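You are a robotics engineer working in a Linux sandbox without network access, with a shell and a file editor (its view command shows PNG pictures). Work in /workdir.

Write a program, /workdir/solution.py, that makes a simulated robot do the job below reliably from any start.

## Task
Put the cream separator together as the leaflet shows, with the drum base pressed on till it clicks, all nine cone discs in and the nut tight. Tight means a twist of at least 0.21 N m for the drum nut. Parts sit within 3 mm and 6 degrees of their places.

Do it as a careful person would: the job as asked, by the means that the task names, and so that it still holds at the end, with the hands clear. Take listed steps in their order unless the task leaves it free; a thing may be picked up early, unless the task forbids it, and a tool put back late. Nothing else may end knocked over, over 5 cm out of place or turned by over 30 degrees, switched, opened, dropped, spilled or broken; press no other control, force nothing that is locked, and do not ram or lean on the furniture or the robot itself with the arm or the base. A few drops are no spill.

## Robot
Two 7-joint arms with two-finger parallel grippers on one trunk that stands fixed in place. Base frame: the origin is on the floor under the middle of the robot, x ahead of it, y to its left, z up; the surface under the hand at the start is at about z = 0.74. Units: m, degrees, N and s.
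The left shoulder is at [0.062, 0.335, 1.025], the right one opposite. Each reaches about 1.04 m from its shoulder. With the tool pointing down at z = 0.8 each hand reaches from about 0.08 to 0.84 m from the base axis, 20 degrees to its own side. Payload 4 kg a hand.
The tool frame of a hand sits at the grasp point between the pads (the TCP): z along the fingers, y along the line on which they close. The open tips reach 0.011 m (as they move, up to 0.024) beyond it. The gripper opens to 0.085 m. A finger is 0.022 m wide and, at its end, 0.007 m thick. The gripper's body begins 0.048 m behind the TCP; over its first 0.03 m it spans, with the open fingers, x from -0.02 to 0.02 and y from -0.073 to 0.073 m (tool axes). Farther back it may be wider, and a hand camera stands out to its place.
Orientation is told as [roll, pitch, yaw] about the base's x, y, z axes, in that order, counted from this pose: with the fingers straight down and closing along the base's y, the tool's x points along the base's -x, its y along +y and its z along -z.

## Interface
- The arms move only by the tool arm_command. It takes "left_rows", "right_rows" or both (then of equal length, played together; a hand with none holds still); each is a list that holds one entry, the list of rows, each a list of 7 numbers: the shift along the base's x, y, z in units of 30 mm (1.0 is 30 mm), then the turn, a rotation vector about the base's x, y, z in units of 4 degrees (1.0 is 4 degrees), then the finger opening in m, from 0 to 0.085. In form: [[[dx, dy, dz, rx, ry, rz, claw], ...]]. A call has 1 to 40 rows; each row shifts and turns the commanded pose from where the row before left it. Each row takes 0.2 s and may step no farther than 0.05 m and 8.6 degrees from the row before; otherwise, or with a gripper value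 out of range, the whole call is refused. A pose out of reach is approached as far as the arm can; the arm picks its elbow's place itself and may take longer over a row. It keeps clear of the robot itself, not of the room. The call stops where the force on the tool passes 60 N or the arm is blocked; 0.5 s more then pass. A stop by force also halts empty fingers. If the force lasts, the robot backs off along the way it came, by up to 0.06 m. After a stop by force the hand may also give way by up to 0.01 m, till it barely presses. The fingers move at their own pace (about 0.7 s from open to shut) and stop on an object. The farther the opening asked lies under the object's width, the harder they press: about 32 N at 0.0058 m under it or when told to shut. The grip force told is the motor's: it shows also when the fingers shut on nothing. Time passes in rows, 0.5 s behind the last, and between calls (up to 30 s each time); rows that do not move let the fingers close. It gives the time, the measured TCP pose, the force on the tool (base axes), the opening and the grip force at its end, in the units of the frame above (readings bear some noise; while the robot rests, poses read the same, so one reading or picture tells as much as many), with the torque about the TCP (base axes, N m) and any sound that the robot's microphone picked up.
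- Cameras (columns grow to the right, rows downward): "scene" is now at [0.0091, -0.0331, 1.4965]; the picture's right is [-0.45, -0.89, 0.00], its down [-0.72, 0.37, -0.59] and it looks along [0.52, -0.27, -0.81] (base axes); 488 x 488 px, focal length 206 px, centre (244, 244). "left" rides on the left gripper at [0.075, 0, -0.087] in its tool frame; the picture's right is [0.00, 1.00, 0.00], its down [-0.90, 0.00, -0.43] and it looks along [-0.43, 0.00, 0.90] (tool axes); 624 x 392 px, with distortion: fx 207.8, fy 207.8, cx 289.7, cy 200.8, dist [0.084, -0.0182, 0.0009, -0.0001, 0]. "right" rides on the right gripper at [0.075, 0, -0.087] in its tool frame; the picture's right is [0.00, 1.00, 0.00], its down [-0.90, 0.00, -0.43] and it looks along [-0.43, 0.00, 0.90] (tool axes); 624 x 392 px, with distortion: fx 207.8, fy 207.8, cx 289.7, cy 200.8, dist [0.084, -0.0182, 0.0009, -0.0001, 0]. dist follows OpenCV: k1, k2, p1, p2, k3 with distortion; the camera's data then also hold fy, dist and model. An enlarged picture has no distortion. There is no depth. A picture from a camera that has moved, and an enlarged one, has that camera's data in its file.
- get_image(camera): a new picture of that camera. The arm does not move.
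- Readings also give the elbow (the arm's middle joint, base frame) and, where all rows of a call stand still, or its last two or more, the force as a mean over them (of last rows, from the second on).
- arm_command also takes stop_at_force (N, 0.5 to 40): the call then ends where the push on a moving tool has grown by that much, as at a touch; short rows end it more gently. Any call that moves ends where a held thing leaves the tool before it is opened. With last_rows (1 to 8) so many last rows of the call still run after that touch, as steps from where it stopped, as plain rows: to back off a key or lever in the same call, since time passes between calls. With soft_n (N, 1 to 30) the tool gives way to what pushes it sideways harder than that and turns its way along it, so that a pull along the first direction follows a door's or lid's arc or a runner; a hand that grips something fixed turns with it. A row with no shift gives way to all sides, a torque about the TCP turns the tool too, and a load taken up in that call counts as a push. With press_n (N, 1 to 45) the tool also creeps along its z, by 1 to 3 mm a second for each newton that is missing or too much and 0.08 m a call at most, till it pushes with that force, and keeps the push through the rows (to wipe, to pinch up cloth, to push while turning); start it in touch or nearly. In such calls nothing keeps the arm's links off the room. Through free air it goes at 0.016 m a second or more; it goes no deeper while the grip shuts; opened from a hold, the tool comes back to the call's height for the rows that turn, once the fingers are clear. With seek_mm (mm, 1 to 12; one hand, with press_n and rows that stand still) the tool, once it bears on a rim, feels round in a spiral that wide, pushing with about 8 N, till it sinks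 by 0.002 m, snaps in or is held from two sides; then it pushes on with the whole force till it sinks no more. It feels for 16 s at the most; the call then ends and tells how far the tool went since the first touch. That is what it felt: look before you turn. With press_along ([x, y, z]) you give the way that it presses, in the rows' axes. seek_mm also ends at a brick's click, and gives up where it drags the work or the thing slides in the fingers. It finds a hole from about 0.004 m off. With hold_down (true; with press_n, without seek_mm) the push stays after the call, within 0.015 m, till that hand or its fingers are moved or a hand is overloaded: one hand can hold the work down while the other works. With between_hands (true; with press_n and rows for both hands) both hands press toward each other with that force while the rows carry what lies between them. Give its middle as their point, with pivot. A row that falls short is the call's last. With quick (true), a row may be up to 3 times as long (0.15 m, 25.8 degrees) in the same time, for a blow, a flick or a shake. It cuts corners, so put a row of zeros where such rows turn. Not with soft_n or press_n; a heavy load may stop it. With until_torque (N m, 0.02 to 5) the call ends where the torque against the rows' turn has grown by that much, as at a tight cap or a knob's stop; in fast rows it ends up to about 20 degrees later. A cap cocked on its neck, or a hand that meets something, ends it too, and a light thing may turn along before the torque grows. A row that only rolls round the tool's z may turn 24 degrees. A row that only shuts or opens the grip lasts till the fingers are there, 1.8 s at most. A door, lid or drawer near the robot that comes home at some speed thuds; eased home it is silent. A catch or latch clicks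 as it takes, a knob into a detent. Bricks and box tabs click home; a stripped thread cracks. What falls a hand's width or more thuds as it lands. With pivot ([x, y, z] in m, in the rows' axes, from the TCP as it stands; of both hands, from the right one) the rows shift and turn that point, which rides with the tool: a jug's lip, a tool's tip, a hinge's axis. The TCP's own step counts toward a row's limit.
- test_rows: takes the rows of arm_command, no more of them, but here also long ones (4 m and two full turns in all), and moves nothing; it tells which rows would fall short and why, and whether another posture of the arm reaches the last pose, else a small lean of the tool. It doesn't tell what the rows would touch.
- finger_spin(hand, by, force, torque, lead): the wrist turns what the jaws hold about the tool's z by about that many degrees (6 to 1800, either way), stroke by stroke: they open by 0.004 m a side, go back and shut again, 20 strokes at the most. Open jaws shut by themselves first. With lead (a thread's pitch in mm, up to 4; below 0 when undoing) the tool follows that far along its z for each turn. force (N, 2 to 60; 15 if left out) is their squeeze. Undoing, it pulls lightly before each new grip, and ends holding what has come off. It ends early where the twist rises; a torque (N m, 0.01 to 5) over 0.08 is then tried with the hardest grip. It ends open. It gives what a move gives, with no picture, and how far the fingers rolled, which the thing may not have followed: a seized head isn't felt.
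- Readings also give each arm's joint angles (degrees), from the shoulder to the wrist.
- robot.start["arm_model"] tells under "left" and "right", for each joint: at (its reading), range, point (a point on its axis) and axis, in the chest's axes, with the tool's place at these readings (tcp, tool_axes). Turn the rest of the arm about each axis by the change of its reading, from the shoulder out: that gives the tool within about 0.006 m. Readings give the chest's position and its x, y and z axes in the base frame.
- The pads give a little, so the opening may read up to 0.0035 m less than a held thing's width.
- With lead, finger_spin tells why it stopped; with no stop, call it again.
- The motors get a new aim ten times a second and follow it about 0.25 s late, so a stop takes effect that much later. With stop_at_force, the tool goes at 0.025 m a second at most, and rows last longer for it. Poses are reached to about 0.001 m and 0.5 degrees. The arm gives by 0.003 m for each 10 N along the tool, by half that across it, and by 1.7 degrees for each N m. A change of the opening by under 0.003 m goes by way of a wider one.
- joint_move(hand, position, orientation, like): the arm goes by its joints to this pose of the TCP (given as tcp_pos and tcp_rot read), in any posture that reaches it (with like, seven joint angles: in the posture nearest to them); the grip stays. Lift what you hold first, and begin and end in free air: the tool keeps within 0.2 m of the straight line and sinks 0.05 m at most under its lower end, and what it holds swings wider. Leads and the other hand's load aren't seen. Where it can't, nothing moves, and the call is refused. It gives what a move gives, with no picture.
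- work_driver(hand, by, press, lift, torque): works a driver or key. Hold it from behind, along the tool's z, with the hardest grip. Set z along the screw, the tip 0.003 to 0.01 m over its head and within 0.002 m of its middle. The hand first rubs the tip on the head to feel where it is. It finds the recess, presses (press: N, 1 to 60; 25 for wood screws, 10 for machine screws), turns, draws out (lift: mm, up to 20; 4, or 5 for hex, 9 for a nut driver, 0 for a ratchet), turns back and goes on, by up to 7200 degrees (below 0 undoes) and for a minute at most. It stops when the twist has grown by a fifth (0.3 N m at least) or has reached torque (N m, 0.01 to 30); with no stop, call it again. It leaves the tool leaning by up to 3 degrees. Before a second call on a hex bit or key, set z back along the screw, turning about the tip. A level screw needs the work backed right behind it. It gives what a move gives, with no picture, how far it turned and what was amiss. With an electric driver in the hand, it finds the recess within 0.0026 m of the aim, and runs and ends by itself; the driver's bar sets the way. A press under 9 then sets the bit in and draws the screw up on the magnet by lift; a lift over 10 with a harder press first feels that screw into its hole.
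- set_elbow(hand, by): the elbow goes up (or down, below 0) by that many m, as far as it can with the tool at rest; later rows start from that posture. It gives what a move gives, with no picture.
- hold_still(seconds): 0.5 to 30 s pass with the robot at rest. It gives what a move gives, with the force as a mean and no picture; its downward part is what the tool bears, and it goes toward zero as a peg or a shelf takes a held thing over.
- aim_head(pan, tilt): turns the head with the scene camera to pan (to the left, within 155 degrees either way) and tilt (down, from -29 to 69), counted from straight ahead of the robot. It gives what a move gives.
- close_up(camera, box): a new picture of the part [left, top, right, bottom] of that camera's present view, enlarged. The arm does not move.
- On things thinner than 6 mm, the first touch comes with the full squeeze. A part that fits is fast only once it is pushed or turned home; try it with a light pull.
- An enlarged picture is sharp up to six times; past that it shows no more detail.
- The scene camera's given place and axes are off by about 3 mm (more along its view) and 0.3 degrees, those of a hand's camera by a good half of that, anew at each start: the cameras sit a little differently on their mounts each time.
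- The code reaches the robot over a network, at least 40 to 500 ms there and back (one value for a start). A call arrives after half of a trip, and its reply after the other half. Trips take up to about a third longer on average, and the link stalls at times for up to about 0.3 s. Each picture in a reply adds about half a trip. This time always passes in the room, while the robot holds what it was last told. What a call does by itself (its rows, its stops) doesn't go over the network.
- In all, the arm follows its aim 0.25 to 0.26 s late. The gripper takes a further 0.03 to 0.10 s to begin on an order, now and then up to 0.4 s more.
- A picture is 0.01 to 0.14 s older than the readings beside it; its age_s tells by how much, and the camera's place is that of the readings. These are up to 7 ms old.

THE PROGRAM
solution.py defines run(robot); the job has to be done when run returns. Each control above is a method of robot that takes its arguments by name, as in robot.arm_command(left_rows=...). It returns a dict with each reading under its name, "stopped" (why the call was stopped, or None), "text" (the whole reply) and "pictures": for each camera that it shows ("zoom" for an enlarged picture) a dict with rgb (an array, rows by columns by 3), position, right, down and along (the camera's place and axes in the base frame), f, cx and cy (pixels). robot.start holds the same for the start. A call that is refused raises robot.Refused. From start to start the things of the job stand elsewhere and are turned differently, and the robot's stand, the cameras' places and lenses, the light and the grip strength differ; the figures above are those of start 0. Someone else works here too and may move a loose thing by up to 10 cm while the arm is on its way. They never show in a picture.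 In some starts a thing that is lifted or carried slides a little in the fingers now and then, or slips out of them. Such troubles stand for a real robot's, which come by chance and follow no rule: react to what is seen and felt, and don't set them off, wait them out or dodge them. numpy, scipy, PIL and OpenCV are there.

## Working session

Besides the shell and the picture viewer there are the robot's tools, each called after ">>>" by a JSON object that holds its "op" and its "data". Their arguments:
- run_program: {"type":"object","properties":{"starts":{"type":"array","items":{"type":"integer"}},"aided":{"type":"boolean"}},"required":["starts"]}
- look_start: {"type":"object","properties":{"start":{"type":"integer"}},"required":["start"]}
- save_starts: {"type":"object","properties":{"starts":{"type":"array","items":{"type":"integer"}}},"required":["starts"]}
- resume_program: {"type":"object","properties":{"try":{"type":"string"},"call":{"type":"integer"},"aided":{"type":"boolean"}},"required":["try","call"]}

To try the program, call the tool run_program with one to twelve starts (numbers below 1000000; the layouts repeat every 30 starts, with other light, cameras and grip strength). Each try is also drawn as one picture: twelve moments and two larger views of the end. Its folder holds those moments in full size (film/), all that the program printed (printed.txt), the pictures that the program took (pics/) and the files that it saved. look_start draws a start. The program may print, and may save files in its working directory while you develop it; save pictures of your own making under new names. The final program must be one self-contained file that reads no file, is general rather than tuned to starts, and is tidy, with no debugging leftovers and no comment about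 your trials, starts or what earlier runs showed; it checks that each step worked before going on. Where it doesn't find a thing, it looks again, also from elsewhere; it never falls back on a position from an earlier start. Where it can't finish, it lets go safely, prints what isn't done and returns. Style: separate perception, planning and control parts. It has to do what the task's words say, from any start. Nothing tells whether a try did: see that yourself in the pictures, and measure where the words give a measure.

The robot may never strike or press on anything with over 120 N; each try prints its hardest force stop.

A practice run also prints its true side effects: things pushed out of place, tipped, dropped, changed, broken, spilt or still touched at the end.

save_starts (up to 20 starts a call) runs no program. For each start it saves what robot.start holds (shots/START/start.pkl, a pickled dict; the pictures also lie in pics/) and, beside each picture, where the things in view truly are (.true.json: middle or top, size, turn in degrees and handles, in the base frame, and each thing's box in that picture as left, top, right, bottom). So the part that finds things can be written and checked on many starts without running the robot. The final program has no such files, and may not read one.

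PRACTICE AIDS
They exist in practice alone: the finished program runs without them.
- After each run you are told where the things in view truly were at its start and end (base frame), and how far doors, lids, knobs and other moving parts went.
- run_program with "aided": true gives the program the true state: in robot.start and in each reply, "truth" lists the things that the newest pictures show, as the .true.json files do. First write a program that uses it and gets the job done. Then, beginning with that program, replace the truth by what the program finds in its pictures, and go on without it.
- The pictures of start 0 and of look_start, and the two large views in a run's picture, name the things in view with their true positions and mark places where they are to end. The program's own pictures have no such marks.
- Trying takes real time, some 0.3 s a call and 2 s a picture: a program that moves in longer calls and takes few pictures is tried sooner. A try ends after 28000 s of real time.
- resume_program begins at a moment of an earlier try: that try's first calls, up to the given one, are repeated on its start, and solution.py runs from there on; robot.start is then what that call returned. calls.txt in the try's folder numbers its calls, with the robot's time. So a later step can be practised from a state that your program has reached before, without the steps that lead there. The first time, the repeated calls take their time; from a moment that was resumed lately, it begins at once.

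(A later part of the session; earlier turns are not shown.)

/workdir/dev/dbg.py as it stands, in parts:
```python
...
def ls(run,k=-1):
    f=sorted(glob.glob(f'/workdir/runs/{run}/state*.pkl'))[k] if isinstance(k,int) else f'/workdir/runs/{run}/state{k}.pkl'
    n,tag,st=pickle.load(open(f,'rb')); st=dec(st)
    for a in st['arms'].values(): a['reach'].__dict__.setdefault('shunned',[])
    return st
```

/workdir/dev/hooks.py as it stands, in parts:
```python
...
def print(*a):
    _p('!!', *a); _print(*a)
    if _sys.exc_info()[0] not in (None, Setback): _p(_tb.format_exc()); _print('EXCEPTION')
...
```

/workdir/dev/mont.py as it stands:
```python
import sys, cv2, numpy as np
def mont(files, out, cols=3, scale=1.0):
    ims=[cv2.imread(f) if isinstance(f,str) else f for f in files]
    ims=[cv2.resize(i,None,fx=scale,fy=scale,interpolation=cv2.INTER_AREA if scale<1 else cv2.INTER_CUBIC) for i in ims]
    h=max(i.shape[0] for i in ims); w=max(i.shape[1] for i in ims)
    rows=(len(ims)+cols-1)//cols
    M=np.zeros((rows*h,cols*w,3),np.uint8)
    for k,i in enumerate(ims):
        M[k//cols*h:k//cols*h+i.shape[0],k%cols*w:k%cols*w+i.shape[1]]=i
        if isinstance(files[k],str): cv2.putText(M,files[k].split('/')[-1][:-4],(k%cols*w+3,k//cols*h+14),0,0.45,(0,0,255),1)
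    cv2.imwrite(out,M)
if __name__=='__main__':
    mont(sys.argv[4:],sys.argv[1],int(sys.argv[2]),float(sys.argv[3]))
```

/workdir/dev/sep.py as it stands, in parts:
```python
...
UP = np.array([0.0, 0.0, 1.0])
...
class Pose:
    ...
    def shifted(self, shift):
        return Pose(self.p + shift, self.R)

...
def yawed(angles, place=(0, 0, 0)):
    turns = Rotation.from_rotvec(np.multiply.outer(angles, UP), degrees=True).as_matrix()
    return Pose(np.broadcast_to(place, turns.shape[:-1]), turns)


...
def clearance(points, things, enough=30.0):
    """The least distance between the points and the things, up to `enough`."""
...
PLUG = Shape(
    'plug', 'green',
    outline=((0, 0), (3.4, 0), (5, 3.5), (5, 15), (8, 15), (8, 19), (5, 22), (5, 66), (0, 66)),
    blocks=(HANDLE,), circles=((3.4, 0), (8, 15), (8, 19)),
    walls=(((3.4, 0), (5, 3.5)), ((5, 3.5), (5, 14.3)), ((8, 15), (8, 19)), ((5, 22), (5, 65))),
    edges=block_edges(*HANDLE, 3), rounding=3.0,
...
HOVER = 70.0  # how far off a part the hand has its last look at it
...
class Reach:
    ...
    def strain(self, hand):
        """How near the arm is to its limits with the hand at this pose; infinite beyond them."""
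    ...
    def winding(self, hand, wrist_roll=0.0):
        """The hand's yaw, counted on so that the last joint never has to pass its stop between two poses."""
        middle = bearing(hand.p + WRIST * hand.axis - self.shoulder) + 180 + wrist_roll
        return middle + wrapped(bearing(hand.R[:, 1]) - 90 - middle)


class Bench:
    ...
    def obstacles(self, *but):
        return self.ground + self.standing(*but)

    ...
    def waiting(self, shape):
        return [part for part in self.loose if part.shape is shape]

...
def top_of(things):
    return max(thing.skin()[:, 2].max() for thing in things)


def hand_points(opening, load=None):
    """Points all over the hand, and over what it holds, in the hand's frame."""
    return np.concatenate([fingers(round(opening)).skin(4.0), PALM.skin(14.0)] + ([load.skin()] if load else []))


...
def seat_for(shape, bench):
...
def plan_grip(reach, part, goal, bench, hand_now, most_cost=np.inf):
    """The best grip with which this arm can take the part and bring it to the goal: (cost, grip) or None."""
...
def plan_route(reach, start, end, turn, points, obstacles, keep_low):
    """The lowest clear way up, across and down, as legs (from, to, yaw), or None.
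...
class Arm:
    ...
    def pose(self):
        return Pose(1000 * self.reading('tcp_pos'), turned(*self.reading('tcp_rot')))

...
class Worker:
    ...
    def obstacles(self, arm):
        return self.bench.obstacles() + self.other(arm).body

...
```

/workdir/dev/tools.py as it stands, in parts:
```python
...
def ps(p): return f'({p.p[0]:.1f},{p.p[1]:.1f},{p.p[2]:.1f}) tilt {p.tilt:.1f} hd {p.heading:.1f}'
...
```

```bash
cd /workdir/runs; n=$(grep -n 'checkpoint.*plug' 024_start33/log.txt | head -1 | cut -d: -f1); sed -n "$n,\$p" 024_start33/log.txt | cut -c1-260 | head -34; echo; tail -12 024_start33/log.txt | cut -c1-260; echo ======; n=$(grep -n 'checkpoint.*plug' 024_start18/log.txt | head -1 | cut -d: -f1); sed -n "$n,\$p" 024_start18/log.txt | cut -c1-260 | head -44
```

```text
== checkpoint 370 plug
371 986s to_see>travel>travel>command  r [ 547.1 -689.3  860.7] [   0    0 -120] F [ 0.1 -0.1 -0.5] w85.3 q [ 0 65  0 66 96]  
   fit measure [372] plug (523.1,-678.1,756.7 t93.7 h-172.7) step [ 1.8  1.2 -5.   0.6 -2.  -0.6] m0.94 s0.79
373 994s ine_up>travel>travel>command  r [ 589.5 -651.6  841.7] [  -1   -4 -158] F [-0.6  0.8 -1.2] w70.4 q [10 57 -6 72 56]  
   fit measure [374] plug (522.9,-678.0,756.6 t92.6 h-147.9) step [-0.3  0.1 -2.1 -0.9 -1.6  0.1] m0.95 s0.86
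375 995s ere>take>grasp>glide>command  r [ 588.7 -652.5  826.7] [   0   -3 -158] F [-0.4  0.3  0.5] w43.1 q [10 61 -6 66 56]  
376 998s here>take>grasp>feel>command  r [ 589.4 -650.9  775.9] [   0   -3 -158] F [-0.3 -0.4  0. ] w43.1 q [ 9 63 -6 61 56] {'stop_at_force': 5.0} 
377 1000s here>take>grasp>feel>command  r [ 589.3 -651.9  770.6] [   0   -3 -158] F [1.4 0.6 0.6] w43.1 q [ 9 63 -6 60 56] {'stop_at_force': 2.5} stopped in row 6 (right hand): TOUCH; 
378 1001s ke>grasp>set_fingers>command  r [ 589.6 -651.8  771.7] [   0   -3 -158] F [0.4 0.9 2.3] w34.2 q [ 9 63 -6 60 56]  
379 1011s t_down>travel>travel>command  r [ 474.5 -253.3  887.1] [   0   -3 -120] F [ 0.4 -0.3 -0.1] w34.2 q [ -4 103   5  52  45]  
380 1013s t_down>travel>travel>command  r [ 474.3 -255.   808.8] [   0   -3 -120] F [-0.5  0.   0.1] w34.2 q [ -4 108   6  39  43]  
   fit measure_load [381] plug (438.0,-317.9,793.2 t93.2 h-132.9) step [ 0.1 -1.1 -0.9  0.1  1.   0.2] m0.93 s0.83
382 1014s where>put_down>glide>command  r [ 473.9 -254.7  809.9] [   1   -2 -120] F [-0.7  0.1  0.5] w34.2 q [ -3 109   7  38  42]  
383 1016s >put_down>lower>feel>command  r [ 474.2 -254.9  788.2] [   1   -2 -120] F [-0.3 -0.6 -0.5] w34.2 q [ -3 110   7  34  42] {'stop_at_force': 4.0} 
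384 1017s ut_down>lower>settle>command  r [ 474.3 -254.8  788.2] [   1   -2 -120] F [-0.4 -1.4  0. ] w34.2 q [ -3 110   7  34  42]  
385 1018s ut_down>lower>settle>command  r [ 473.5 -253.5  789.2] [   1   -2 -120] F [ 0.2 -0.3 -0.2] w34.2 q [ -3 110   7  34  42]  
386 1019s ut_down>lower>settle>command  r [ 473.4 -253.5  789. ] [   1   -2 -120] F [ 0.5  1.  -0.6] w34.2 q [ -3 110   7  34  42]  
387 1022s >put_down>lower>feel>command  r [ 472.7 -254.2  764.1] [   1   -2 -120] F [-0.4  0.9  0.4] w34.2 q [ -2 110   8  31  42] {'stop_at_force': 4.0} stopped in row 12 (right hand): TOUCH; 
388 1023s e>let_go>set_fingers>command  r [ 471.6 -254.   763.9] [   1   -2 -120] F [-0.3 -0.3 -0.2] w43.2 q [ -2 111   8  30  42]  
389 1029s n>release>rise>glide>command  r [ 473.9 -253.7 1037.1] [   1   -2 -120] F [-0.3  0.2  0.8] w43.2 q [-6 88  4 76 46]  
390 1035s e_up>use>park>travel>command  r [ 289.9 -661.4 1150.2] [   0    0 -130] F [0.3 0.  0.4] w43.2 q [ 22  74  -5  95 110]  
391 1044s ine_up>travel>travel>command  l [ 451.4 -128.1 1144.1] [   0  -15 -134] F [-0.6 -0.4  0.4] w70.4 q [ -1  12 -17 118 -95]  left hand out of reach, approached as far as the arm can: row 27 (row 27: joint 6 at its end (1 is at the shoulder); short by 0.
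!! Setback: the left arm did not get there: out of reach.
392 1045s et_clear>set_fingers>command  l [ 451.4 -128.1 1144.2] [   0  -15 -134] F [ 0.5 -0.5  0.8] w74.5 q [ -1  12 -17 118 -95]  
== checkpoint 392 plug
393 1048s ine_up>travel>travel>command  l [ 449.  -129.6 1142.5] [   1  -15 -139] F [0.8 0.3 0.2] w70.5 q [-21  12   2 117 -94]  left hand out of reach, approached as far as the arm can: row 5 (row 5: joint 6 at its end (1 is at the shoulder); short by 0.004 m
!! Setback: the left arm did not get there: out of reach.
394 1049s et_clear>set_fingers>command  l [ 449.  -129.7 1142.4] [   1  -15 -139] F [-0.5 -0.3 -0.1] w74.5 q [-21  12   2 117 -94]  
== checkpoint 394 plug
395 1050s ine_up>travel>travel>command  l [ 449.1 -136.8 1141.1] [   1  -14 -138] F [-0.3  0.8  0.7] w70.3 q [-20  10   2 117 -95]  left hand out of reach, approached as far as the arm can: row 2 (row 2: joint 6 at its end (1 is at the shoulder); short by 0.02
!! Setback: the left arm did not get there: out of reach.
396 1051s et_clear>set_fingers>command  l [ 449.1 -136.8 1141.2] [   1  -14 -138] F [ 0.  -0.2  0.3] w74.3 q [-20  10   2 117 -95]  
== checkpoint 396 plug
397 1053s ine_up>travel>travel>command  l [ 446.5 -139.7 1135.4] [   3  -12 -147] F [ 0.2  0.7 -0.8] w70.7 q [-20   8   3 118 -86]  left hand out of reach, approached as far as the arm can: row 7 (row 7: joint 6 at its end (1 is at the shoulder); short by 0.00

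!! Setback: the left arm did not get there: out of reach.
411 1097s et_clear>set_fingers>command  l [ 460.  -268.4  998.4] [  0   8 150] F [-0.2  0.8  0.1] w74.9 q [ 57   2 -52 105 -25]  
== checkpoint 411 plug
412 1100s ine_up>travel>travel>command  l [ 463.1 -261.5  997. ] [  0   7 116] F [-0.3  0.1 -1.3] w70.2 q [ 66   2 -66 106   9]  left hand out of reach, approached as far as the arm can: row 8 (row 8: joint 4 at its end (1 is at the shoulder); short by 0.002 m
!! Setback: the left arm did not get there: out of reach.
413 1101s et_clear>set_fingers>command  l [ 463.1 -261.5  996.9] [  0   7 116] F [ 0.5 -0.1  0.4] w74.6 q [ 66   2 -66 106   9]  
== checkpoint 413 plug
414 1104s ine_up>travel>travel>command  l [ 463.1 -256.1  996. ] [  0   6 137] F [-0.5  0.3  0.1] w70.4 q [ 82   2 -80 107 -12]  left hand out of reach, approached as far as the arm can: row 8 (row 8: joint 4 at its end (1 is at the shoulder); short by 0.003 m
!! Setback: the left arm did not get there: out of reach.
415 1105s et_clear>set_fingers>command  l [ 463.1 -255.8  997. ] [  0   6 137] F [-0.2  0.1 -0.5] w74.7 q [ 82   2 -80 107 -12]  
416 1107s give_up>park>travel>command  l [ 462.6 -254.3 1007.3] [  0   6 137] F [-0.5 -0.2  0. ] w74.7 q [ 81   2 -80 108 -12]  left hand out of reach, approached as far as the arm can: row 3 (row 3: joint 4 at its end (1 is at the shoulder); short by 0.014 m 
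!! Not done: plug.
======
== checkpoint 394 plug
395 1038s to_see>travel>travel>command  r [ 522.4 -754.9  859.7] [   0    0 -120] F [-0.3  0.   0.3] w85.2 q [  4  58  -4  70 105]  
   fit measure [396] plug (512.3,-698.7,756.3 t92.6 h78.5) step [-4.9 -4.3  0.7  4.8  0.2  1.4] m0.90 s0.91
397 1049s ine_up>travel>travel>command  r [ 548.7 -755.4  844.6] [ -3  12 123] F [ 0.6 -0.3  0.3] w70.1 q [ 29  74 -29  50   4]  
   fit measure [398] plug (512.3,-698.8,757.5 t93.8 h85.0) step [-0.1 -0.1  0.7  1.3  0.3 -0.1] m0.88 s0.87
399 1050s ere>take>grasp>glide>command  r [ 549.2 -756.2  829.3] [ -3  11 122] F [-0.2  0.5  0.2] w46.4 q [ 29  73 -29  50   3]  
400 1053s here>take>grasp>feel>command  r [ 548.3 -756.5  771.8] [ -3  11 122] F [ 0.7 -0.2  0.1] w46.4 q [ 26  75 -31  44   5] {'stop_at_force': 5.0} 
401 1054s ke>grasp>set_fingers>command  r [ 548.8 -756.5  772.3] [ -3  11 123] F [0.2 0.1 0.7] w34.2 q [ 26  75 -31  44   5]  
402 1065s t_down>travel>travel>command  r [ 347.5 -270.6  973.7] [ 0 12 90] F [ 0.4  1.  -0.2] w34.2 q [  36  117    8   62 -113]  
403 1068s t_down>travel>travel>command  r [ 346.  -271.3  810.4] [ 0 12 90] F [ 0.3 -0.2  0.5] w34.2 q [  32  131   -7   28 -102]  
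   fit measure_load [404] plug (345.8,-202.7,793.8 t93.2 h109.2) step [-0.3  0.7 -0.4  0.6  0.9 -0.4] m0.85 s0.85
405 1069s where>put_down>glide>command  r [ 347.  -271.6  811. ] [-1 13 90] F [-1.  -0.5  0.5] w34.2 q [  33  132   -6   27 -103]  
406 1071s >put_down>lower>feel>command  r [ 346.6 -272.6  789.4] [-1 13 90] F [ 0.  -0.3 -0.8] w34.2 q [  30  133   -8   23 -102] {'stop_at_force': 4.0} 
407 1072s ut_down>lower>settle>command  r [ 346.9 -272.3  789.8] [-1 13 90] F [-0.2 -0.6 -0.5] w34.2 q [  30  132   -8   23 -102]  
408 1075s >put_down>lower>feel>command  r [ 346.9 -271.2  765.9] [-1 13 90] F [-0.9 -0.3 -0.3] w34.2 q [  27  133  -11   18 -101] {'stop_at_force': 4.0} stopped in row 12 (right hand): TOUCH; 
409 1076s e>let_go>set_fingers>command  r [ 346.8 -271.5  765.9] [-1 13 90] F [ 0.3  0.2 -0.2] w43.5 q [  27  133  -10   18 -101]  
410 1080s n>release>rise>glide>command  r [ 347.8 -271.2  945.1] [-1 13 90] F [ 0.3 -1.4  0.2] w43.5 q [  42  121    7   56 -112]  
411 1089s e_up>use>park>travel>command  r [ 295.1 -627.6 1149.4] [   0    1 -142] F [-0.3 -0.5  0.3] w43.5 q [ 71  79  41 110  46]  
412 1091s e_up>use>park>travel>command  r [ 290.  -660.3 1150.4] [   0    0 -130] F [-0.6  0.  -0.4] w43.5 q [ 78  75  41 109  66]  
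413 1093s >use>park>travel>raise_elbow set_elbow r [ 290.3 -660.2 1150.4] [   0    0 -130] F [ 0.7 -0.3  0.2] w43.5 q [122  75  14  95  93] {'by': 0.07902054383748669} 
414 1103s ine_up>travel>travel>command  l [ 342.7 -170.6 1152.8] [-1 -1 94] F [-0.9 -0.2  0. ] w70.2 q [ 11  18  -7 118  27]  left hand out of reach, approached as far as the arm can: row 28 (row 28: joint 6 at its end (1 is at the shoulder); short by 0.027 m 
!! Setback: the left arm did not get there: out of reach.
415 1104s et_clear>set_fingers>command  l [ 342.8 -170.6 1152.7] [-1 -1 94] F [ 0.  -0.3 -0.1] w74.3 q [ 10  18  -7 118  28]  
== checkpoint 415 plug
416 1106s ine_up>travel>travel>command  l [ 340.5 -180.3 1150.6] [  0   0 114] F [-0.7  0.   0.1] w70.4 q [  2  15  -1 118   5]  left hand out of reach, approached as far as the arm can: row 8 (row 8: joint 6 at its end (1 is at the shoulder); short by 0.005 m
!! Setback: the left arm did not get there: out of reach.
417 1107s et_clear>set_fingers>command  l [ 340.5 -180.2 1150.7] [  0   0 114] F [-0.2 -0.2 -0.6] w74.5 q [  2  15  -1 118   5]  
== checkpoint 417 plug
418 1108s ine_up>travel>travel>command  l [ 340.3 -182.5 1149.5] [ -1   0 114] F [ 0.2  0.1 -0.1] w70.4 q [  2  16   0 118   6]  left hand out of reach, approached as far as the arm can: row 1 (row 1: joint 6 at its end (1 is at the shoulder); short by 0.005 m
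!! Setback: the left arm did not get there: out of reach.
419 1109s et_clear>set_fingers>command  l [ 340.3 -182.5 1149.6] [ -1   0 114] F [-0.4  0.  -0.1] w74.6 q [  2  16   0 118   6]  
== checkpoint 419 plug
420 1111s ine_up>travel>travel>command  l [ 340.2 -189.8 1148.1] [  0   1 132] F [ 0.3  0.  -0.5] w70.6 q [  3  14  -2 118 -13]  left hand out of reach, approached as far as the arm can: row 7 (row 7: joint 6 at its end (1 is at the shoulder); short by 0.003 m
!! Setback: the left arm did not get there: out of reach.
421 1112s et_clear>set_fingers>command  l [ 340.2 -189.9 1148. ] [  0   1 132] F [ 0.2 -0.3  0.3] w75.1 q [  3  14  -2 118 -13]  
== checkpoint 421 plug
422 1113s ine_up>travel>travel>command  l [ 339.8 -191.6 1146.8] [  0   1 131] F [ 0.3  0.3 -0.4] w70.4 q [  3  14  -2 118 -12]  left hand out of reach, approached as far as the arm can: row 2 (row 2: joint 6 at its end (1 is at the shoulder); short by 0.009 m
!! Setback: the left arm did not get there: out of reach.
423 1114s et_clear>set_fingers>command  l [ 339.9 -191.6 1146.8] [  0   1 131] F [ 0.3  0.  -0.9] w74.4 q [  3  14  -2 118 -12]  
== checkpoint 423 plug
424 1116s ine_up>travel>travel>command  l [ 339.2 -199.1 1145.1] [  0   1 144] F [ 0.2 -0.6  0.5] w70.2 q [  4  11  -3 119 -26]  left hand out of reach, approached as far as the arm can: row 6 (row 6: joint 6 at its end (1 is at the shoulder); short by 0.005 m
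!! Setback: the left arm did not get there: out of reach.
425 1117s et_clear>set_fingers>command  l [ 339.2 -199.1 1145. ] [  0   1 144] F [-0.2  1.3  0.4] w74.3 q [  4  11  -3 119 -26]  
== checkpoint 425 plug
```

View /workdir/runs/024_start33/film.png

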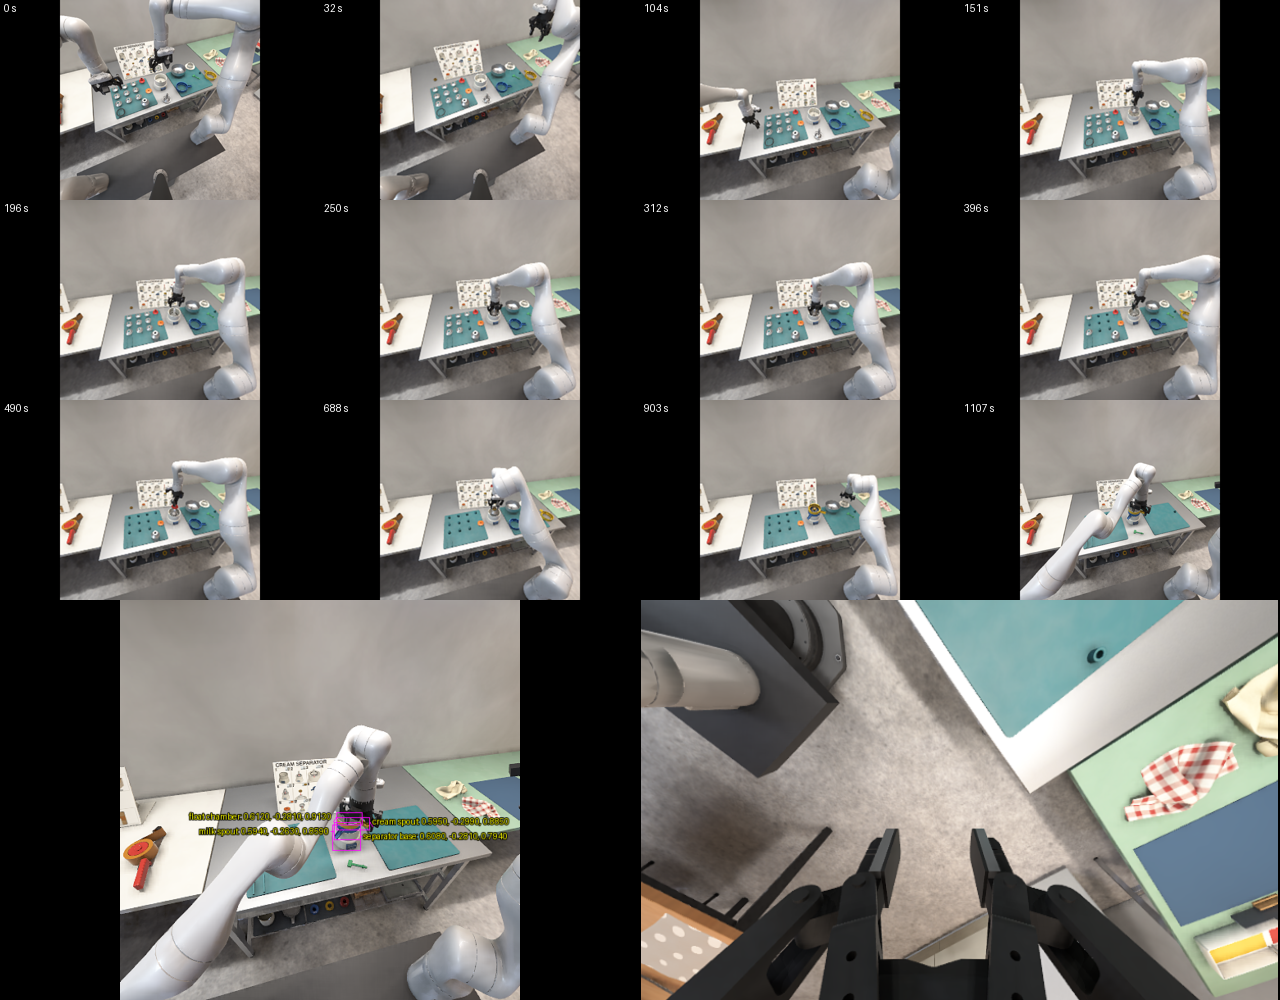

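```bash
cd /workdir/dev; cat dbg.py; cat ed.py; cat build.py; sed -n 1,140p src/10_geometry.py
```

```text
from tools import *
exec(open('/workdir/dev/hooks.py').read().split('def _where')[0].replace("_LOG = open('log.txt', 'w'); ",""))
def lv(run,n,cam=None):
    pic,c=pickle.load(open(f'/workdir/runs/{run}/view{n:04d}.pkl','rb')); return View(pic,cam or _dec(c))
def lc(run,n): return _dec(pickle.load(open(f'/workdir/runs/{run}/view{n:04d}.pkl','rb'))[1])
def lf(run): return pickle.load(open(f'/workdir/runs/{run}/fits.pkl','rb'))
def show(run,sel,out,crop=420,cols=4):
    ims=[]
    for f in lf(run):
        if f['views'][0] in sel and len(f['views'])==1:
            v=lv(run,f['views'][0]); v.camera=_dec(f['cams'][0]); v.hiders=_dec(f['hiders'][0]); g=_dec(f['guess']); g.pose=_dec(f['pose'])
            im=overlay(v,[g],crop=crop,others=_dec(f['others'])); cv2.putText(im,f"{f['views'][0]} {g.shape.name}",(4,16),0,.5,(0,255,255),1); ims.append(im)
    while len(ims)%cols: ims.append(ims[0]*0)
    cv2.imwrite(out,np.vstack([np.hstack(ims[i:i+cols]) for i in range(0,len(ims),cols)]))
dec=_dec
def ls(run,k=-1):
    f=sorted(glob.glob(f'/workdir/runs/{run}/state*.pkl'))[k] if isinstance(k,int) else f'/workdir/runs/{run}/state{k}.pkl'
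    n,tag,st=pickle.load(open(f,'rb')); st=dec(st)
    for a in st['arms'].values(): a['reach'].__dict__.setdefault('shunned',[])
    return st
def sub(p,*pairs):
    p='/workdir/dev/'+p; s=open(p).read()
    for a,b in pairs:
        assert s.count(a)>=1,a
        s=s.replace(a,b)
    open(p,'w').write(s)
def cut(p,start,end,new):
    p='/workdir/dev/'+p; s=open(p).read(); a=s.index(start); b=s.index(end,a) if end else len(s)
    open(p,'w').write(s[:a]+new+s[b:])
import glob,sys,zlib,base64
src=''.join(open(f).read() for f in sorted(glob.glob('/workdir/dev/src/[0-9]*.py'))).rstrip()+'\n'
open('/workdir/dev/sep.py','w').write(src)
if len(sys.argv)>1:
    out=src
    if sys.argv[1]!='final':
        out+='\n\n'+open('/workdir/dev/hooks.py').read()+'_UPTO = None\n'
        for f in sys.argv[2:]:
            if f.endswith('.pkl'): out+='_STATE = %r\n'%base64.b64encode(zlib.compress(open(f,'rb').read()))
            elif f.isdigit(): out+='_UPTO = %s\n'%f
            else: out+='\n\n'+open('/workdir/dev/'+f).read()
    open('/workdir/solution.py','w').write(out)
"""Puts the cream separator together as its leaflet shows.

Every part is found with the hand cameras by fitting its edges, looked at again just before it is
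taken, measured once more in the fingers, set on the stack under force watch and checked in its seat.

Lengths are in mm and angles in degrees. A hand's frame has its origin at the TCP, y along the line
on which the fingers close and z up along the hand; its camera sits on the -x side.

Sections: geometry, the kit, perception, planning, control, the job.
"""
from contextlib import suppress
from copy import copy
from dataclasses import dataclass, replace
from functools import cached_property, lru_cache
from itertools import chain, islice, product

import cv2
import numpy as np
from scipy import ndimage
from scipy.spatial.transform import Rotation

# ======================================================================================================
# Geometry
# ======================================================================================================

UP = np.array([0.0, 0.0, 1.0])
ALL_ROUND = np.arange(0, 360, 15)


def unit(vectors):
    return vectors / (np.linalg.norm(vectors, axis=-1, keepdims=True) + 1e-12)


def wrapped(angle):
    return (angle + 180.0) % 360.0 - 180.0


def angle_between(one, other):
    return np.degrees(np.arccos(np.clip((unit(one) * unit(other)).sum(-1), -1, 1)))


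def bearing(vector):
    return np.degrees(np.arctan2(vector[1], vector[0]))


def turned(roll=0.0, pitch=0.0, yaw=0.0):
    return Rotation.from_euler('xyz', [roll, pitch, yaw], degrees=True).as_matrix()


class Pose:
    """A place `p` and a turn `R`, or a batch of them. `pose @ other` chains poses or carries points."""

    def __init__(self, p=(0, 0, 0), R=None):
        self.p = np.array(p, float)
        self.R = np.eye(3) if R is None else np.array(R, float)

    def __matmul__(self, other):
        if isinstance(other, Pose):
            return Pose(self.p + (self.R @ other.p[..., None])[..., 0], self.R @ other.R)
        return np.asarray(other) @ self.R.T + self.p

    def __getitem__(self, index):
        return Pose(self.p[index], self.R[index])

    @property
    def inverse(self):
        return Pose(-self.p @ self.R, self.R.T)

    @property
    def axis(self):
        return self.R[..., 2]

    @property
    def tilt(self):
        return angle_between(self.axis, UP)

    @property
    def heading(self):
        return bearing(self.R[:, 0])

    def shifted(self, shift):
        return Pose(self.p + shift, self.R)

    def stepped(self, step, pivot=None):
        """The pose after a shift step[:3] and a turn step[3:] about the pivot, both in base axes."""
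        pivot = self.p if pivot is None else pivot
        turn = Rotation.from_rotvec(step[3:], degrees=True).as_matrix()
        return Pose(pivot + step[:3] + turn @ (self.p - pivot), turn @ self.R)

    def step_to(self, other):
        return np.r_[other.p - self.p, Rotation.from_matrix(other.R @ self.R.T).as_rotvec(degrees=True)]

    def aligned(self, axis, pivot=None):
        """The pose after the smallest turn that brings its z along the axis."""
        return self.stepped(np.r_[0, 0, 0, unit(np.cross(self.axis, axis)) * angle_between(self.axis, axis)], pivot)

    def raised(self, height):
        """The pose moved along its own z."""
        return self.shifted(height * self.axis)

    def spun(self, angles):
        """The pose turned about its own z; a batch for several angles."""
        return self @ yawed(angles)

    def upright(self):
        return Pose(self.p, turned(yaw=self.heading))


def yawed(angles, place=(0, 0, 0)):
    turns = Rotation.from_rotvec(np.multiply.outer(angles, UP), degrees=True).as_matrix()
    return Pose(np.broadcast_to(place, turns.shape[:-1]), turns)


def round_points(radius, height, count):
    angle = np.arange(count) * 2 * np.pi / count
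    return np.stack([radius * np.cos(angle), radius * np.sin(angle), np.full(count, float(height))], 1)


def line_points(start, end, gap):
    start, end = np.array(start, float), np.array(end, float)
    return np.linspace(start, end, int(np.ceil(np.linalg.norm(end - start) / gap)) + 1)


@dataclass(eq=False)
class Shape:
    """A solid made of an outline (r, z) turned about z and of blocks (low corner, high corner).

    What a camera sees of it: circles (r, z), others from below, the flanks of turned walls ((r, z), (r, z))
    and straight edges (start, end); its colour shows on the circles (r, z) of its faces.
    Blocks and edges may be rounded.
    """
    name: str
    colour: str = 'plain'
    outline: tuple = ()
    blocks: tuple = ()
    circles: tuple = ()
    below: tuple = ()
    walls: tuple = ()
    edges: tuple = ()
    faces: tuple = ()
```

```bash
cd /workdir/dev; sed -n 140,250p src/10_geometry.py; cat src/20_kit.py
```

```text
    faces: tuple = ()
    rounding: float = 0.0

    GRID = 0.25
    BORDER = 30.0

    @cached_property
    def _section(self):
        """Signed distance to the outline, as a table over z and r."""
        corners = np.array(self.outline, float)
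        low = np.array([-corners[:, 0].max() - self.BORDER, corners[:, 1].min() - self.BORDER])
        columns, rows = np.ceil((corners.max(0) + self.BORDER - low) / self.GRID).astype(int)
        solid = np.zeros((rows, columns), np.uint8)
        for side in (1, -1):
            cv2.fillPoly(solid, [np.round((corners * (side, 1) - low) / self.GRID).astype(np.int32)], 1)
        table = ndimage.distance_transform_edt(1 - solid) - ndimage.distance_transform_edt(solid) * solid + solid
        return table.astype(np.float32) * self.GRID, low

    def distance(self, points):
        """Signed distance of points, given in the shape's frame, from its surface."""
        nearest = np.full(points.shape[:-1], np.inf)
        if self.outline:
            table, low = self._section
            column = (np.hypot(points[..., 0], points[..., 1]) - low[0]) / self.GRID + 0.5
            row = (points[..., 2] - low[1]) / self.GRID + 0.5
            i, j = np.clip(row, 0, table.shape[0] - 1), np.minimum(column, table.shape[1] - 1)
            nearest = table[i.astype(int), j.astype(int)] + np.hypot(row - i, column - j) * self.GRID
        for low, high in self.blocks:
            beyond = np.maximum(low - points, points - high) + self.rounding
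            nearest = np.minimum(nearest, np.linalg.norm(np.maximum(beyond, 0), axis=-1)
                                 + np.minimum(beyond.max(-1), 0) - self.rounding)
        return nearest

    @lru_cache(maxsize=None)
    def skin(self, gap=8.0):
        """Points all over the surface."""
        points = []
        for start, end in zip(self.outline, self.outline[1:] + self.outline[:1]):
            points += [round_points(r, z, int(2 * np.pi * r / gap) + 1) for r, z in line_points(start, end, gap)[1:]]
        for low, high in self.blocks:
            grid = np.array(list(product(*[line_points(a, b, gap) for a, b in zip(low, high)])))
            points.append(grid[(np.isclose(grid, low) | np.isclose(grid, high)).any(1)])
        return np.concatenate(points)

    @cached_property
    def ball(self):
        """Middle and radius of a ball that holds the shape."""
        corners = np.concatenate([round_points(r, z, 16) for r, z in self.outline]
                                 + [list(product(*zip(low, high))) for low, high in self.blocks])
        middle = (corners.min(0) + corners.max(0)) / 2
        return middle, np.linalg.norm(corners - middle, axis=1).max()

    @cached_property
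    def face_points(self):
        return np.concatenate([round_points(radius, height, 16) for radius, height in self.faces])

    def contour(self, eye):
        """Points, and the directions there, of the lines that may show from the eye."""
        gap = np.clip(self.ball[1] / 18, 1.2, 8.0)
        points, directions = [], []
        elevation = unit(eye - self.ball[0])[2] if self.below else 1.0
        for radius, height in dict.fromkeys(self.circles * int(elevation > -0.25) + self.below * int(elevation < 0.25)):
            ring = round_points(radius, height, int(np.clip(2 * np.pi * radius / gap, 20, 96)))
            points.append(ring)
            directions.append(np.cross(UP, ring) / radius)
        lines = [np.add((start, end), side * unit(np.cross(eye - start, eye - end)))
                 for (start, end), side in product(self.edges, {self.rounding, -self.rounding})]
        lines = [line for line in lines if not self.rounding or self.distance(line).max() > -0.01]
        for (r0, z0), (r1, z1) in self.walls:
            cosine = (r0 + (r1 - r0) / (z1 - z0) * (eye[2] - z0)) / np.hypot(eye[0], eye[1])
            for side in (1, -1) if abs(cosine) < 0.97 else ():
                around = turned(yaw=bearing(eye) + side * np.degrees(np.arccos(cosine)))
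                lines.append((around @ (r0, 0, z0), around @ (r1, 0, z1)))
        for start, end in lines:
            along = line_points(start, end, gap * 0.6)
            points.append((along[1:] + along[:-1]) / 2)
            directions.append(unit(np.diff(along, axis=0)))
        return np.concatenate(points), np.concatenate(directions)


@dataclass(eq=False)
class Thing:
    shape: Shape
    pose: Pose
    attempts: int = 0  # how often it has been gone for

    @property
    def middle(self):
        return self.pose @ self.shape.ball[0]

    @property
    def radius(self):
        return self.shape.ball[1]

    def skin(self, gap=8.0):
        return self.pose @ self.shape.skin(gap)

    def distance(self, points):
        return self.shape.distance(self.pose.inverse @ points)


def clearance(points, things, enough=30.0):
    """The least distance between the points and the things, up to `enough`."""
    least = enough
    for thing in things:
        near = points[np.linalg.norm(points - thing.middle, axis=-1) < thing.radius + least]
        if len(near):
            least = min(least, thing.distance(near).min())
    return least


# ======================================================================================================
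# The kit. A part's frame has its origin in the middle of its underside and x toward its label or snout.
# ======================================================================================================

TABLE_HEIGHT = 740.0
MAT_THICKNESS = 8.0


def block_edges(low, high, inset=0.0):
    corners = sorted(set(product(*zip(np.add(low, inset), np.subtract(high, inset)))))
    return tuple((a, b) for a, b in product(corners, corners) if a < b and np.count_nonzero(np.subtract(a, b)) == 1)


def spout(name, colour):
    return Shape(
        name, colour,
        outline=((41.4, 0), (50.3, 0), (51.3, 5.6), (55.45, 5.6), (55.45, 32), (51.9, 31), (51.9, 9), (44.5, 9),
                 (44.5, 18), (41.4, 18)),
        blocks=(((54, -9, 6), (79, 9, 16.5)), ((79, -9, 3), (103.5, 9, 13.5))),
        circles=((55.45, 31.95), (51.9, 30.9), (44.5, 18), (41.35, 18)),
        below=((55.45, 5.6), (50.3, 0), (41.4, 0)),
        edges=(((59, -8.1, 20.3), (102.6, -8.1, 13.3)), ((59, 8.1, 20.3), (102.6, 8.1, 13.3))),
        faces=((53.7, 31.5), (48.2, 20), (42.9, 18)))


PLATE = ((59, -23.1, 12.2), (68.6, 23.1, 42))
LABEL = Shape('label', blocks=(PLATE,), edges=block_edges(*PLATE))
HOUSING = Shape(
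    'separator base',
    outline=((0, 0), (67.75, 0), (67.75, 8.4), (62.4, 45.5), (55.4, 56), (55.4, 109), (51.9, 108), (51.9, 56),
             (10.6, 56), (10.6, 61), (5.3, 61), (5.3, 70), (2.45, 77.5), (0, 77.5)),
    blocks=(PLATE,),
    circles=((55.4, 109), (51.9, 107.9), (10.6, 60.7), (51.9, 56), (55.35, 56), (67.75, 8.4), (2.45, 77.5)),
    faces=((53.6, 108.5), (25, 56)))
DRUM = Shape(
    'drum base',
    outline=((5.6, 0), (38.8, 0), (38.8, 12.9), (36.4, 12.9), (36.4, 4.9), (29.1, 4.9), (14.7, 18), (13.75, 21.6),
             (8, 21.6), (8, 92.3), (6, 95.9), (3.9, 95.9), (3.9, 19), (5.6, 17)),
    circles=((38.8, 12.9), (36.4, 12.9), (29.1, 4.9), (13.75, 21.6), (6, 95.9), (3.9, 95.9)),
    below=((38.8, 0), (5.6, 0), (38.8, 12.9)),
    walls=(((8, 25), (8, 80)),),
    faces=((20, 13), (32, 9)))
RING = Shape(
    'sealing ring', 'dark',
    outline=((29.85, 0), (34.9, 0), (34.9, 3.5), (29.85, 3.5)),
    circles=((34.9, 3.5), (29.85, 3.5), (29.85, 0.1), (34.9, 0.1)),
    faces=((32.4, 3.5),))
DISC = Shape(
    'cone disc',
    outline=((27.5, 0), (28.95, 0), (28.95, 1.9), (14, 13), (8.4, 13), (9.6, 9.2), (14, 9.2), (14, 11)),
    circles=((28.95, 1.85), (14, 12.9), (8.4, 12.95)), below=((28.95, 0), (14, 9.2), (9.6, 9.2), (8.4, 12.95)),
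    faces=((11.2, 13), (21, 7.8)))
TOP_DISC = Shape(
    'top disc', 'red',
    outline=((27.5, 0), (28.95, 0), (28.95, 1.8), (14, 13), (14, 27.5), (8.4, 27.5), (8.4, 9.2), (14, 9.2), (14, 11)),
    circles=((28.95, 1.75), (14, 27.45), (8.4, 27.45)), below=((28.95, 0), (14, 9.2), (9.6, 9.2)),
    walls=(((14, 14), (14, 27)),),
    faces=((11.2, 27.5), (21, 7.8)))
HOOD = Shape(
    'drum hood',
    outline=((32, 0), (34.45, 0), (34.45, 46), (19, 61.2), (19, 73.1), (8.6, 73.1), (8.6, 69), (16.3, 69),
             (16.3, 60), (32, 44.5)),
    circles=((34.45, 46), (19, 73.1), (8.6, 73.1), (19, 61.2), (34.45, 0)),
    below=((34.45, 0), (32, 0), (34.45, 46)), walls=(((34.45, 2), (34.45, 45)),),
    faces=((13.8, 73.1), (25.5, 55)))
NUT = Shape(
    'drum nut', 'brass',
    outline=((8.5, 0), (16, 0), (16, 12.1), (8.5, 12.1)),
    circles=((15, 12.1), (8.5, 12.1)), below=((15, 0), (8.5, 0)),
    faces=((12, 12.1),))
MILK_SPOUT = spout('milk spout', 'blue')
CREAM_SPOUT = spout('cream spout', 'yellow')
CHAMBER = Shape(
    'float chamber',
    outline=((0, 6), (48, 6), (48, 0), (50.5, 0), (51.5, 6), (55.4, 6), (55.4, 10), (34.4, 10), (34.4, 36),
             (31, 35), (31, 10), (0, 10)),
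    circles=((55.4, 9.9), (34.4, 35.95), (30.95, 34.85), (55.4, 6), (34.4, 10), (31.1, 9.8), (3.85, 10)),
    below=((55.4, 6), (50.5, 0), (48, 0)),
    faces=((45, 10), (18, 10)))
FLOAT = Shape(
    'float', 'orange',
    outline=((0, 0), (28.9, 0), (28.9, 10), (7, 12.3), (7, 22), (5.5, 23.7), (0, 23.7)),
    circles=((28.9, 10), (7, 12.3), (28.85, 2.9), (5.5, 23.7)), below=((28.9, 0), (28.9, 10)),
    faces=((18, 11), (3, 23.7)))
BOWL = Shape(
    'bowl',
    outline=((5.1, 10), (35.2, 10), (35.2, 0), (39.3, 0), (39.3, 10), (66.4, 25.5), (75, 44), (75, 71), (72.85, 71),
             (72.85, 44), (64.65, 26.9), (40, 13), (10.4, 13), (10.4, 22.5), (7.3, 25), (5.1, 22.5)),
    circles=((75, 71.05), (72.85, 71.05), (40, 12.9), (64.65, 26.9), (7.2, 25.1)),
    below=((75, 71.05), (39.3, 0), (35.2, 0), (66.4, 25.5), (5.1, 10)),
    faces=((25, 13), (51, 20)))
HANDLE = ((-5, -17, 65), (5, 17, 83))
PLUG = Shape(
    'plug', 'green',
    outline=((0, 0), (3.4, 0), (5, 3.5), (5, 15), (8, 15), (8, 19), (5, 22), (5, 66), (0, 66)),
    blocks=(HANDLE,), circles=((3.4, 0), (8, 15), (8, 19)),
    walls=(((3.4, 0), (5, 3.5)), ((5, 3.5), (5, 14.3)), ((8, 15), (8, 19)), ((5, 22), (5, 65))),
    edges=block_edges(*HANDLE, 3), rounding=3.0,
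    faces=((1, 8), (1, 30), (1, 50), (3, 73)))
SOCKET = Shape(
    'socket', 'teal',
    outline=((5.5, 0), (10.5, 0), (10.5, 16), (5.5, 16)), circles=((10.5, 16), (5.5, 16)),
    faces=((8, 16),))
LEAFLET = Shape('leaflet', blocks=(((0, -215, 0), (10, 215, 305)),), edges=block_edges((0, -210, 0), (0, 210, 300)))
LEAFLET_LEAN = 30.0
TABLE = Shape('table', blocks=(((100, -1200, -30), (1300, 800, 0)),))
PEG = Shape('peg', outline=((0, -18), (13, -18), (13, 11), (7, 11), (7, 18), (0, 18)))
RAILS = Shape('rails', blocks=(((-38, 17, -10), (38, 23, 0)), ((-38, -23, -10), (38, -17, 0)),
                               ((17, -38, -10), (23, 38, 0)), ((-23, -38, -10), (-17, 38, 0))))

# The parts in the leaflet's order.
ORDER = (DRUM, RING, *[DISC] * 9, TOP_DISC, HOOD, NUT, MILK_SPOUT, CREAM_SPOUT, CHAMBER, FLOAT, BOWL, PLUG)
REVERSIBLE = {RING: 3.5, NUT: 12.1}  # parts that are the same either way up, and their heights
SPOUTS = (MILK_SPOUT, CREAM_SPOUT)
SNOUT = tuple(product((70, 80, 90, 98), (-6, 0, 6), (13,)))  # points that show by their colour which way a spout faces
RAISED = {DISC: 25.1, TOP_DISC: 25.1, RING: 17.0}  # parts that wait on pegs or rails, so high over the table


def tip_reach(opening):
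    """How far the finger tips stand beyond the TCP."""
    return np.sqrt(57.3 ** 2 - (opening / 2 - 5.5) ** 2) - 32.7


@lru_cache(maxsize=None)
def fingers(opening):
    half, tip = opening / 2, -tip_reach(opening)
    blocks = []
    for wide, thick, low, high in ((11, 7, 0, 42), (7.5, 12.5, 6, 42), (14, 32, 42, 60)):
        blocks.append(((-wide, half, tip + low), (wide, half + thick, tip + high)))
        blocks.append(((-wide, -half - thick, tip + low), (wide, -half, tip + high)))
    return Shape('fingers', blocks=tuple(blocks))


PALM = Shape(
    'palm', outline=((0, 90), (39, 90), (39, 140), (47, 140), (47, 340), (0, 340)),
    blocks=(((-20, -73, 48), (20, 73, 98)), ((-100, -25, 81), (-66, 25, 125)), ((-75, -45, 120), (-40, 45, 160)),
            ((30, -15, 80), (55, 15, 130))))
```

```bash
cd /workdir/dev; cat tools.py | head -30; cat > u1.py <<'E'
from dbg import *
import time
for run,k in (('024_start33','0392'),('024_start18','0415')):
    st=ls(run,k); bench=st['bench']; A=st['arms']
    plug=bench.waiting(PLUG)[0]; print('plug',ps(plug.pose), 'stack',ps(bench.stack[0].pose), top_of(bench.stack))
    goal=seat_for(PLUG,bench)
    park=yawed(130,(290,660,1150))
    for side in ('left','right'):
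        reach=A[side]['reach']; reach.shunned=[]
        plan=plan_grip(reach,plug,goal,bench,park)
        print(side, plan and plan[0])
        if plan:
            over=(plug.pose@plan[1].hand).shifted(HOVER*UP); print(' over',ps(over),reach.strain(over))
            print([ (h,round(float(reach.strain(over.shifted(h*UP))),2), round(float(clearance(over.shifted(h*UP)@hand_points(70),bench.obstacles(),40)))) for h in range(0,330,30)])
            turn=reach.winding(over)-reach.winding(park,-110)
            t=time.time(); legs=plan_route(reach,park,over,turn,hand_points(70),bench.obstacles(),False); print(time.time()-t,turn)
            for l in legs: print('   ',ps(l[0]),ps(l[1]),l[2])
E
python3 u1.py
```

```text
import sys,pickle,time,os,glob,json
sys.path.insert(0,'/workdir/dev')
os.system('python3 /workdir/dev/build.py')
from sep import *
from mont import mont
np.set_printoptions(precision=2,suppress=True,linewidth=170)
def overlay(view,things,s=2,crop=None,others=(),gamma=0.8,col=(0,0,255)):
    im=cv2.resize(view.rgb[...,::-1],None,fx=s,fy=s,interpolation=cv2.INTER_CUBIC); im=(255*(np.clip(im,0,255)/255.)**gamma).astype(np.uint8); A=[]
    for t in things:
        if not (t.shape.circles or t.shape.edges): continue
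        P,_=t.shape.contour(t.pose.inverse@view.camera.p); P=t.pose@P
        for u in view.project(P[view.sees(P,[t,*others])]):
            cv2.circle(im,(int(u[0]*s*8-4),int(u[1]*s*8-4)),int(3+2.5*s),col,-1,cv2.LINE_AA,3); A.append(u*s)
    if crop and A:
        A=np.array(A); c=(A.min(0)+A.max(0))/2; h=max(np.ptp(A,axis=0))*0.58
        M=np.array([[crop/2/h,0,crop/2-c[0]*crop/2/h],[0,crop/2/h,crop/2-c[1]*crop/2/h]]); im=cv2.warpAffine(im,M,(crop,crop),flags=cv2.INTER_AREA)
    return im
def ps(p): return f'({p.p[0]:.1f},{p.p[1]:.1f},{p.p[2]:.1f}) tilt {p.tilt:.1f} hd {p.heading:.1f}'
def refine(groups,make,x,free,rngs=(5,4,3,2.5,2,1.5,1.2,1,1),others=None,prior=0.3):
    """groups: list of (views,pose); make(x)->Shape"""
    x=np.array(x,float); poses=[g[1] for g in groups]; n=len(free); x0=x.copy()
    for rng in rngs:
        s0=make(x); ss=[]
        for i in free:
            y=x.copy(); y[i]+=1e-4; s=make(y); s.__dict__['ball']=s0.ball; ss.append(s)
        J=[];r=[];W=[]
        for gi,(V,_) in enumerate(groups):
            pose=poses[gi]
            for v in V:
                eye=pose.inverse@v.camera.p; P,D=s0.contour(eye); Pw=pose@P; vis=v.sees(Pw,[Thing(s0,pose)]); px=v.project(Pw[vis]); t=unit(v.project(Pw[vis]+0.01*D[vis]@pose.R.T)-px); nr=t[:,::-1]*(1,-1)
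plug (436.5,-317.0,748.0) tilt 92.8 hd -118.6 stack (608.4,-281.2,740.0) tilt 0.0 hd -179.8 992.7366079876422
left 4.794993488481264
 over (474.5,-250.9,835.7) tilt 17.8 hd -120.0 0.3081829871384269
[(0, 0.31, 3), (30, 0.38, -1), (60, 0.48, 0), (90, 0.64, -1), (120, 0.88, -1), (150, inf, 13), (180, inf, 21), (210, inf, 40), (240, inf, 40), (270, inf, 40), (300, inf, 40)]
2.270341634750366 110.06058193768564
    (290.0,660.0,1150.0) tilt 0.0 hd 130.0 (290.0,660.0,1150.0) tilt 0.0 hd 130.0 0
    (290.0,660.0,1150.0) tilt 0.0 hd 130.0 (474.5,-250.9,1150.0) tilt 17.8 hd -120.0 110.06058193768564
    (474.5,-250.9,1150.0) tilt 17.8 hd -120.0 (474.5,-250.9,835.7) tilt 17.8 hd -120.0 0
right None
plug (347.2,-202.6,748.9) tilt 92.9 hd 88.9 stack (497.3,-274.6,740.0) tilt 0.0 hd -177.0 993.464666309384
left 3.002012273554855
 over (346.8,-274.5,834.0) tilt 2.9 hd 89.7 0.37473702181239477
[(0, 0.37, 19), (30, 0.47, 4), (60, 0.62, 2), (90, 0.85, 2), (120, inf, 8), (150, inf, 18), (180, inf, 29), (210, inf, 40), (240, inf, 40), (270, inf, 40), (300, inf, 40)]
1.7892975807189941 -40.325160401034296
    (290.0,660.0,1150.0) tilt 0.0 hd 130.0 (290.0,660.0,1150.0) tilt 0.0 hd 130.0 0
    (290.0,660.0,1150.0) tilt 0.0 hd 130.0 (346.8,-274.5,1150.0) tilt 2.9 hd 89.7 -40.325160401034296
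    (346.8,-274.5,1150.0) tilt 2.9 hd 89.7 (346.8,-274.5,834.0) tilt 2.9 hd 89.7 0
right None
```

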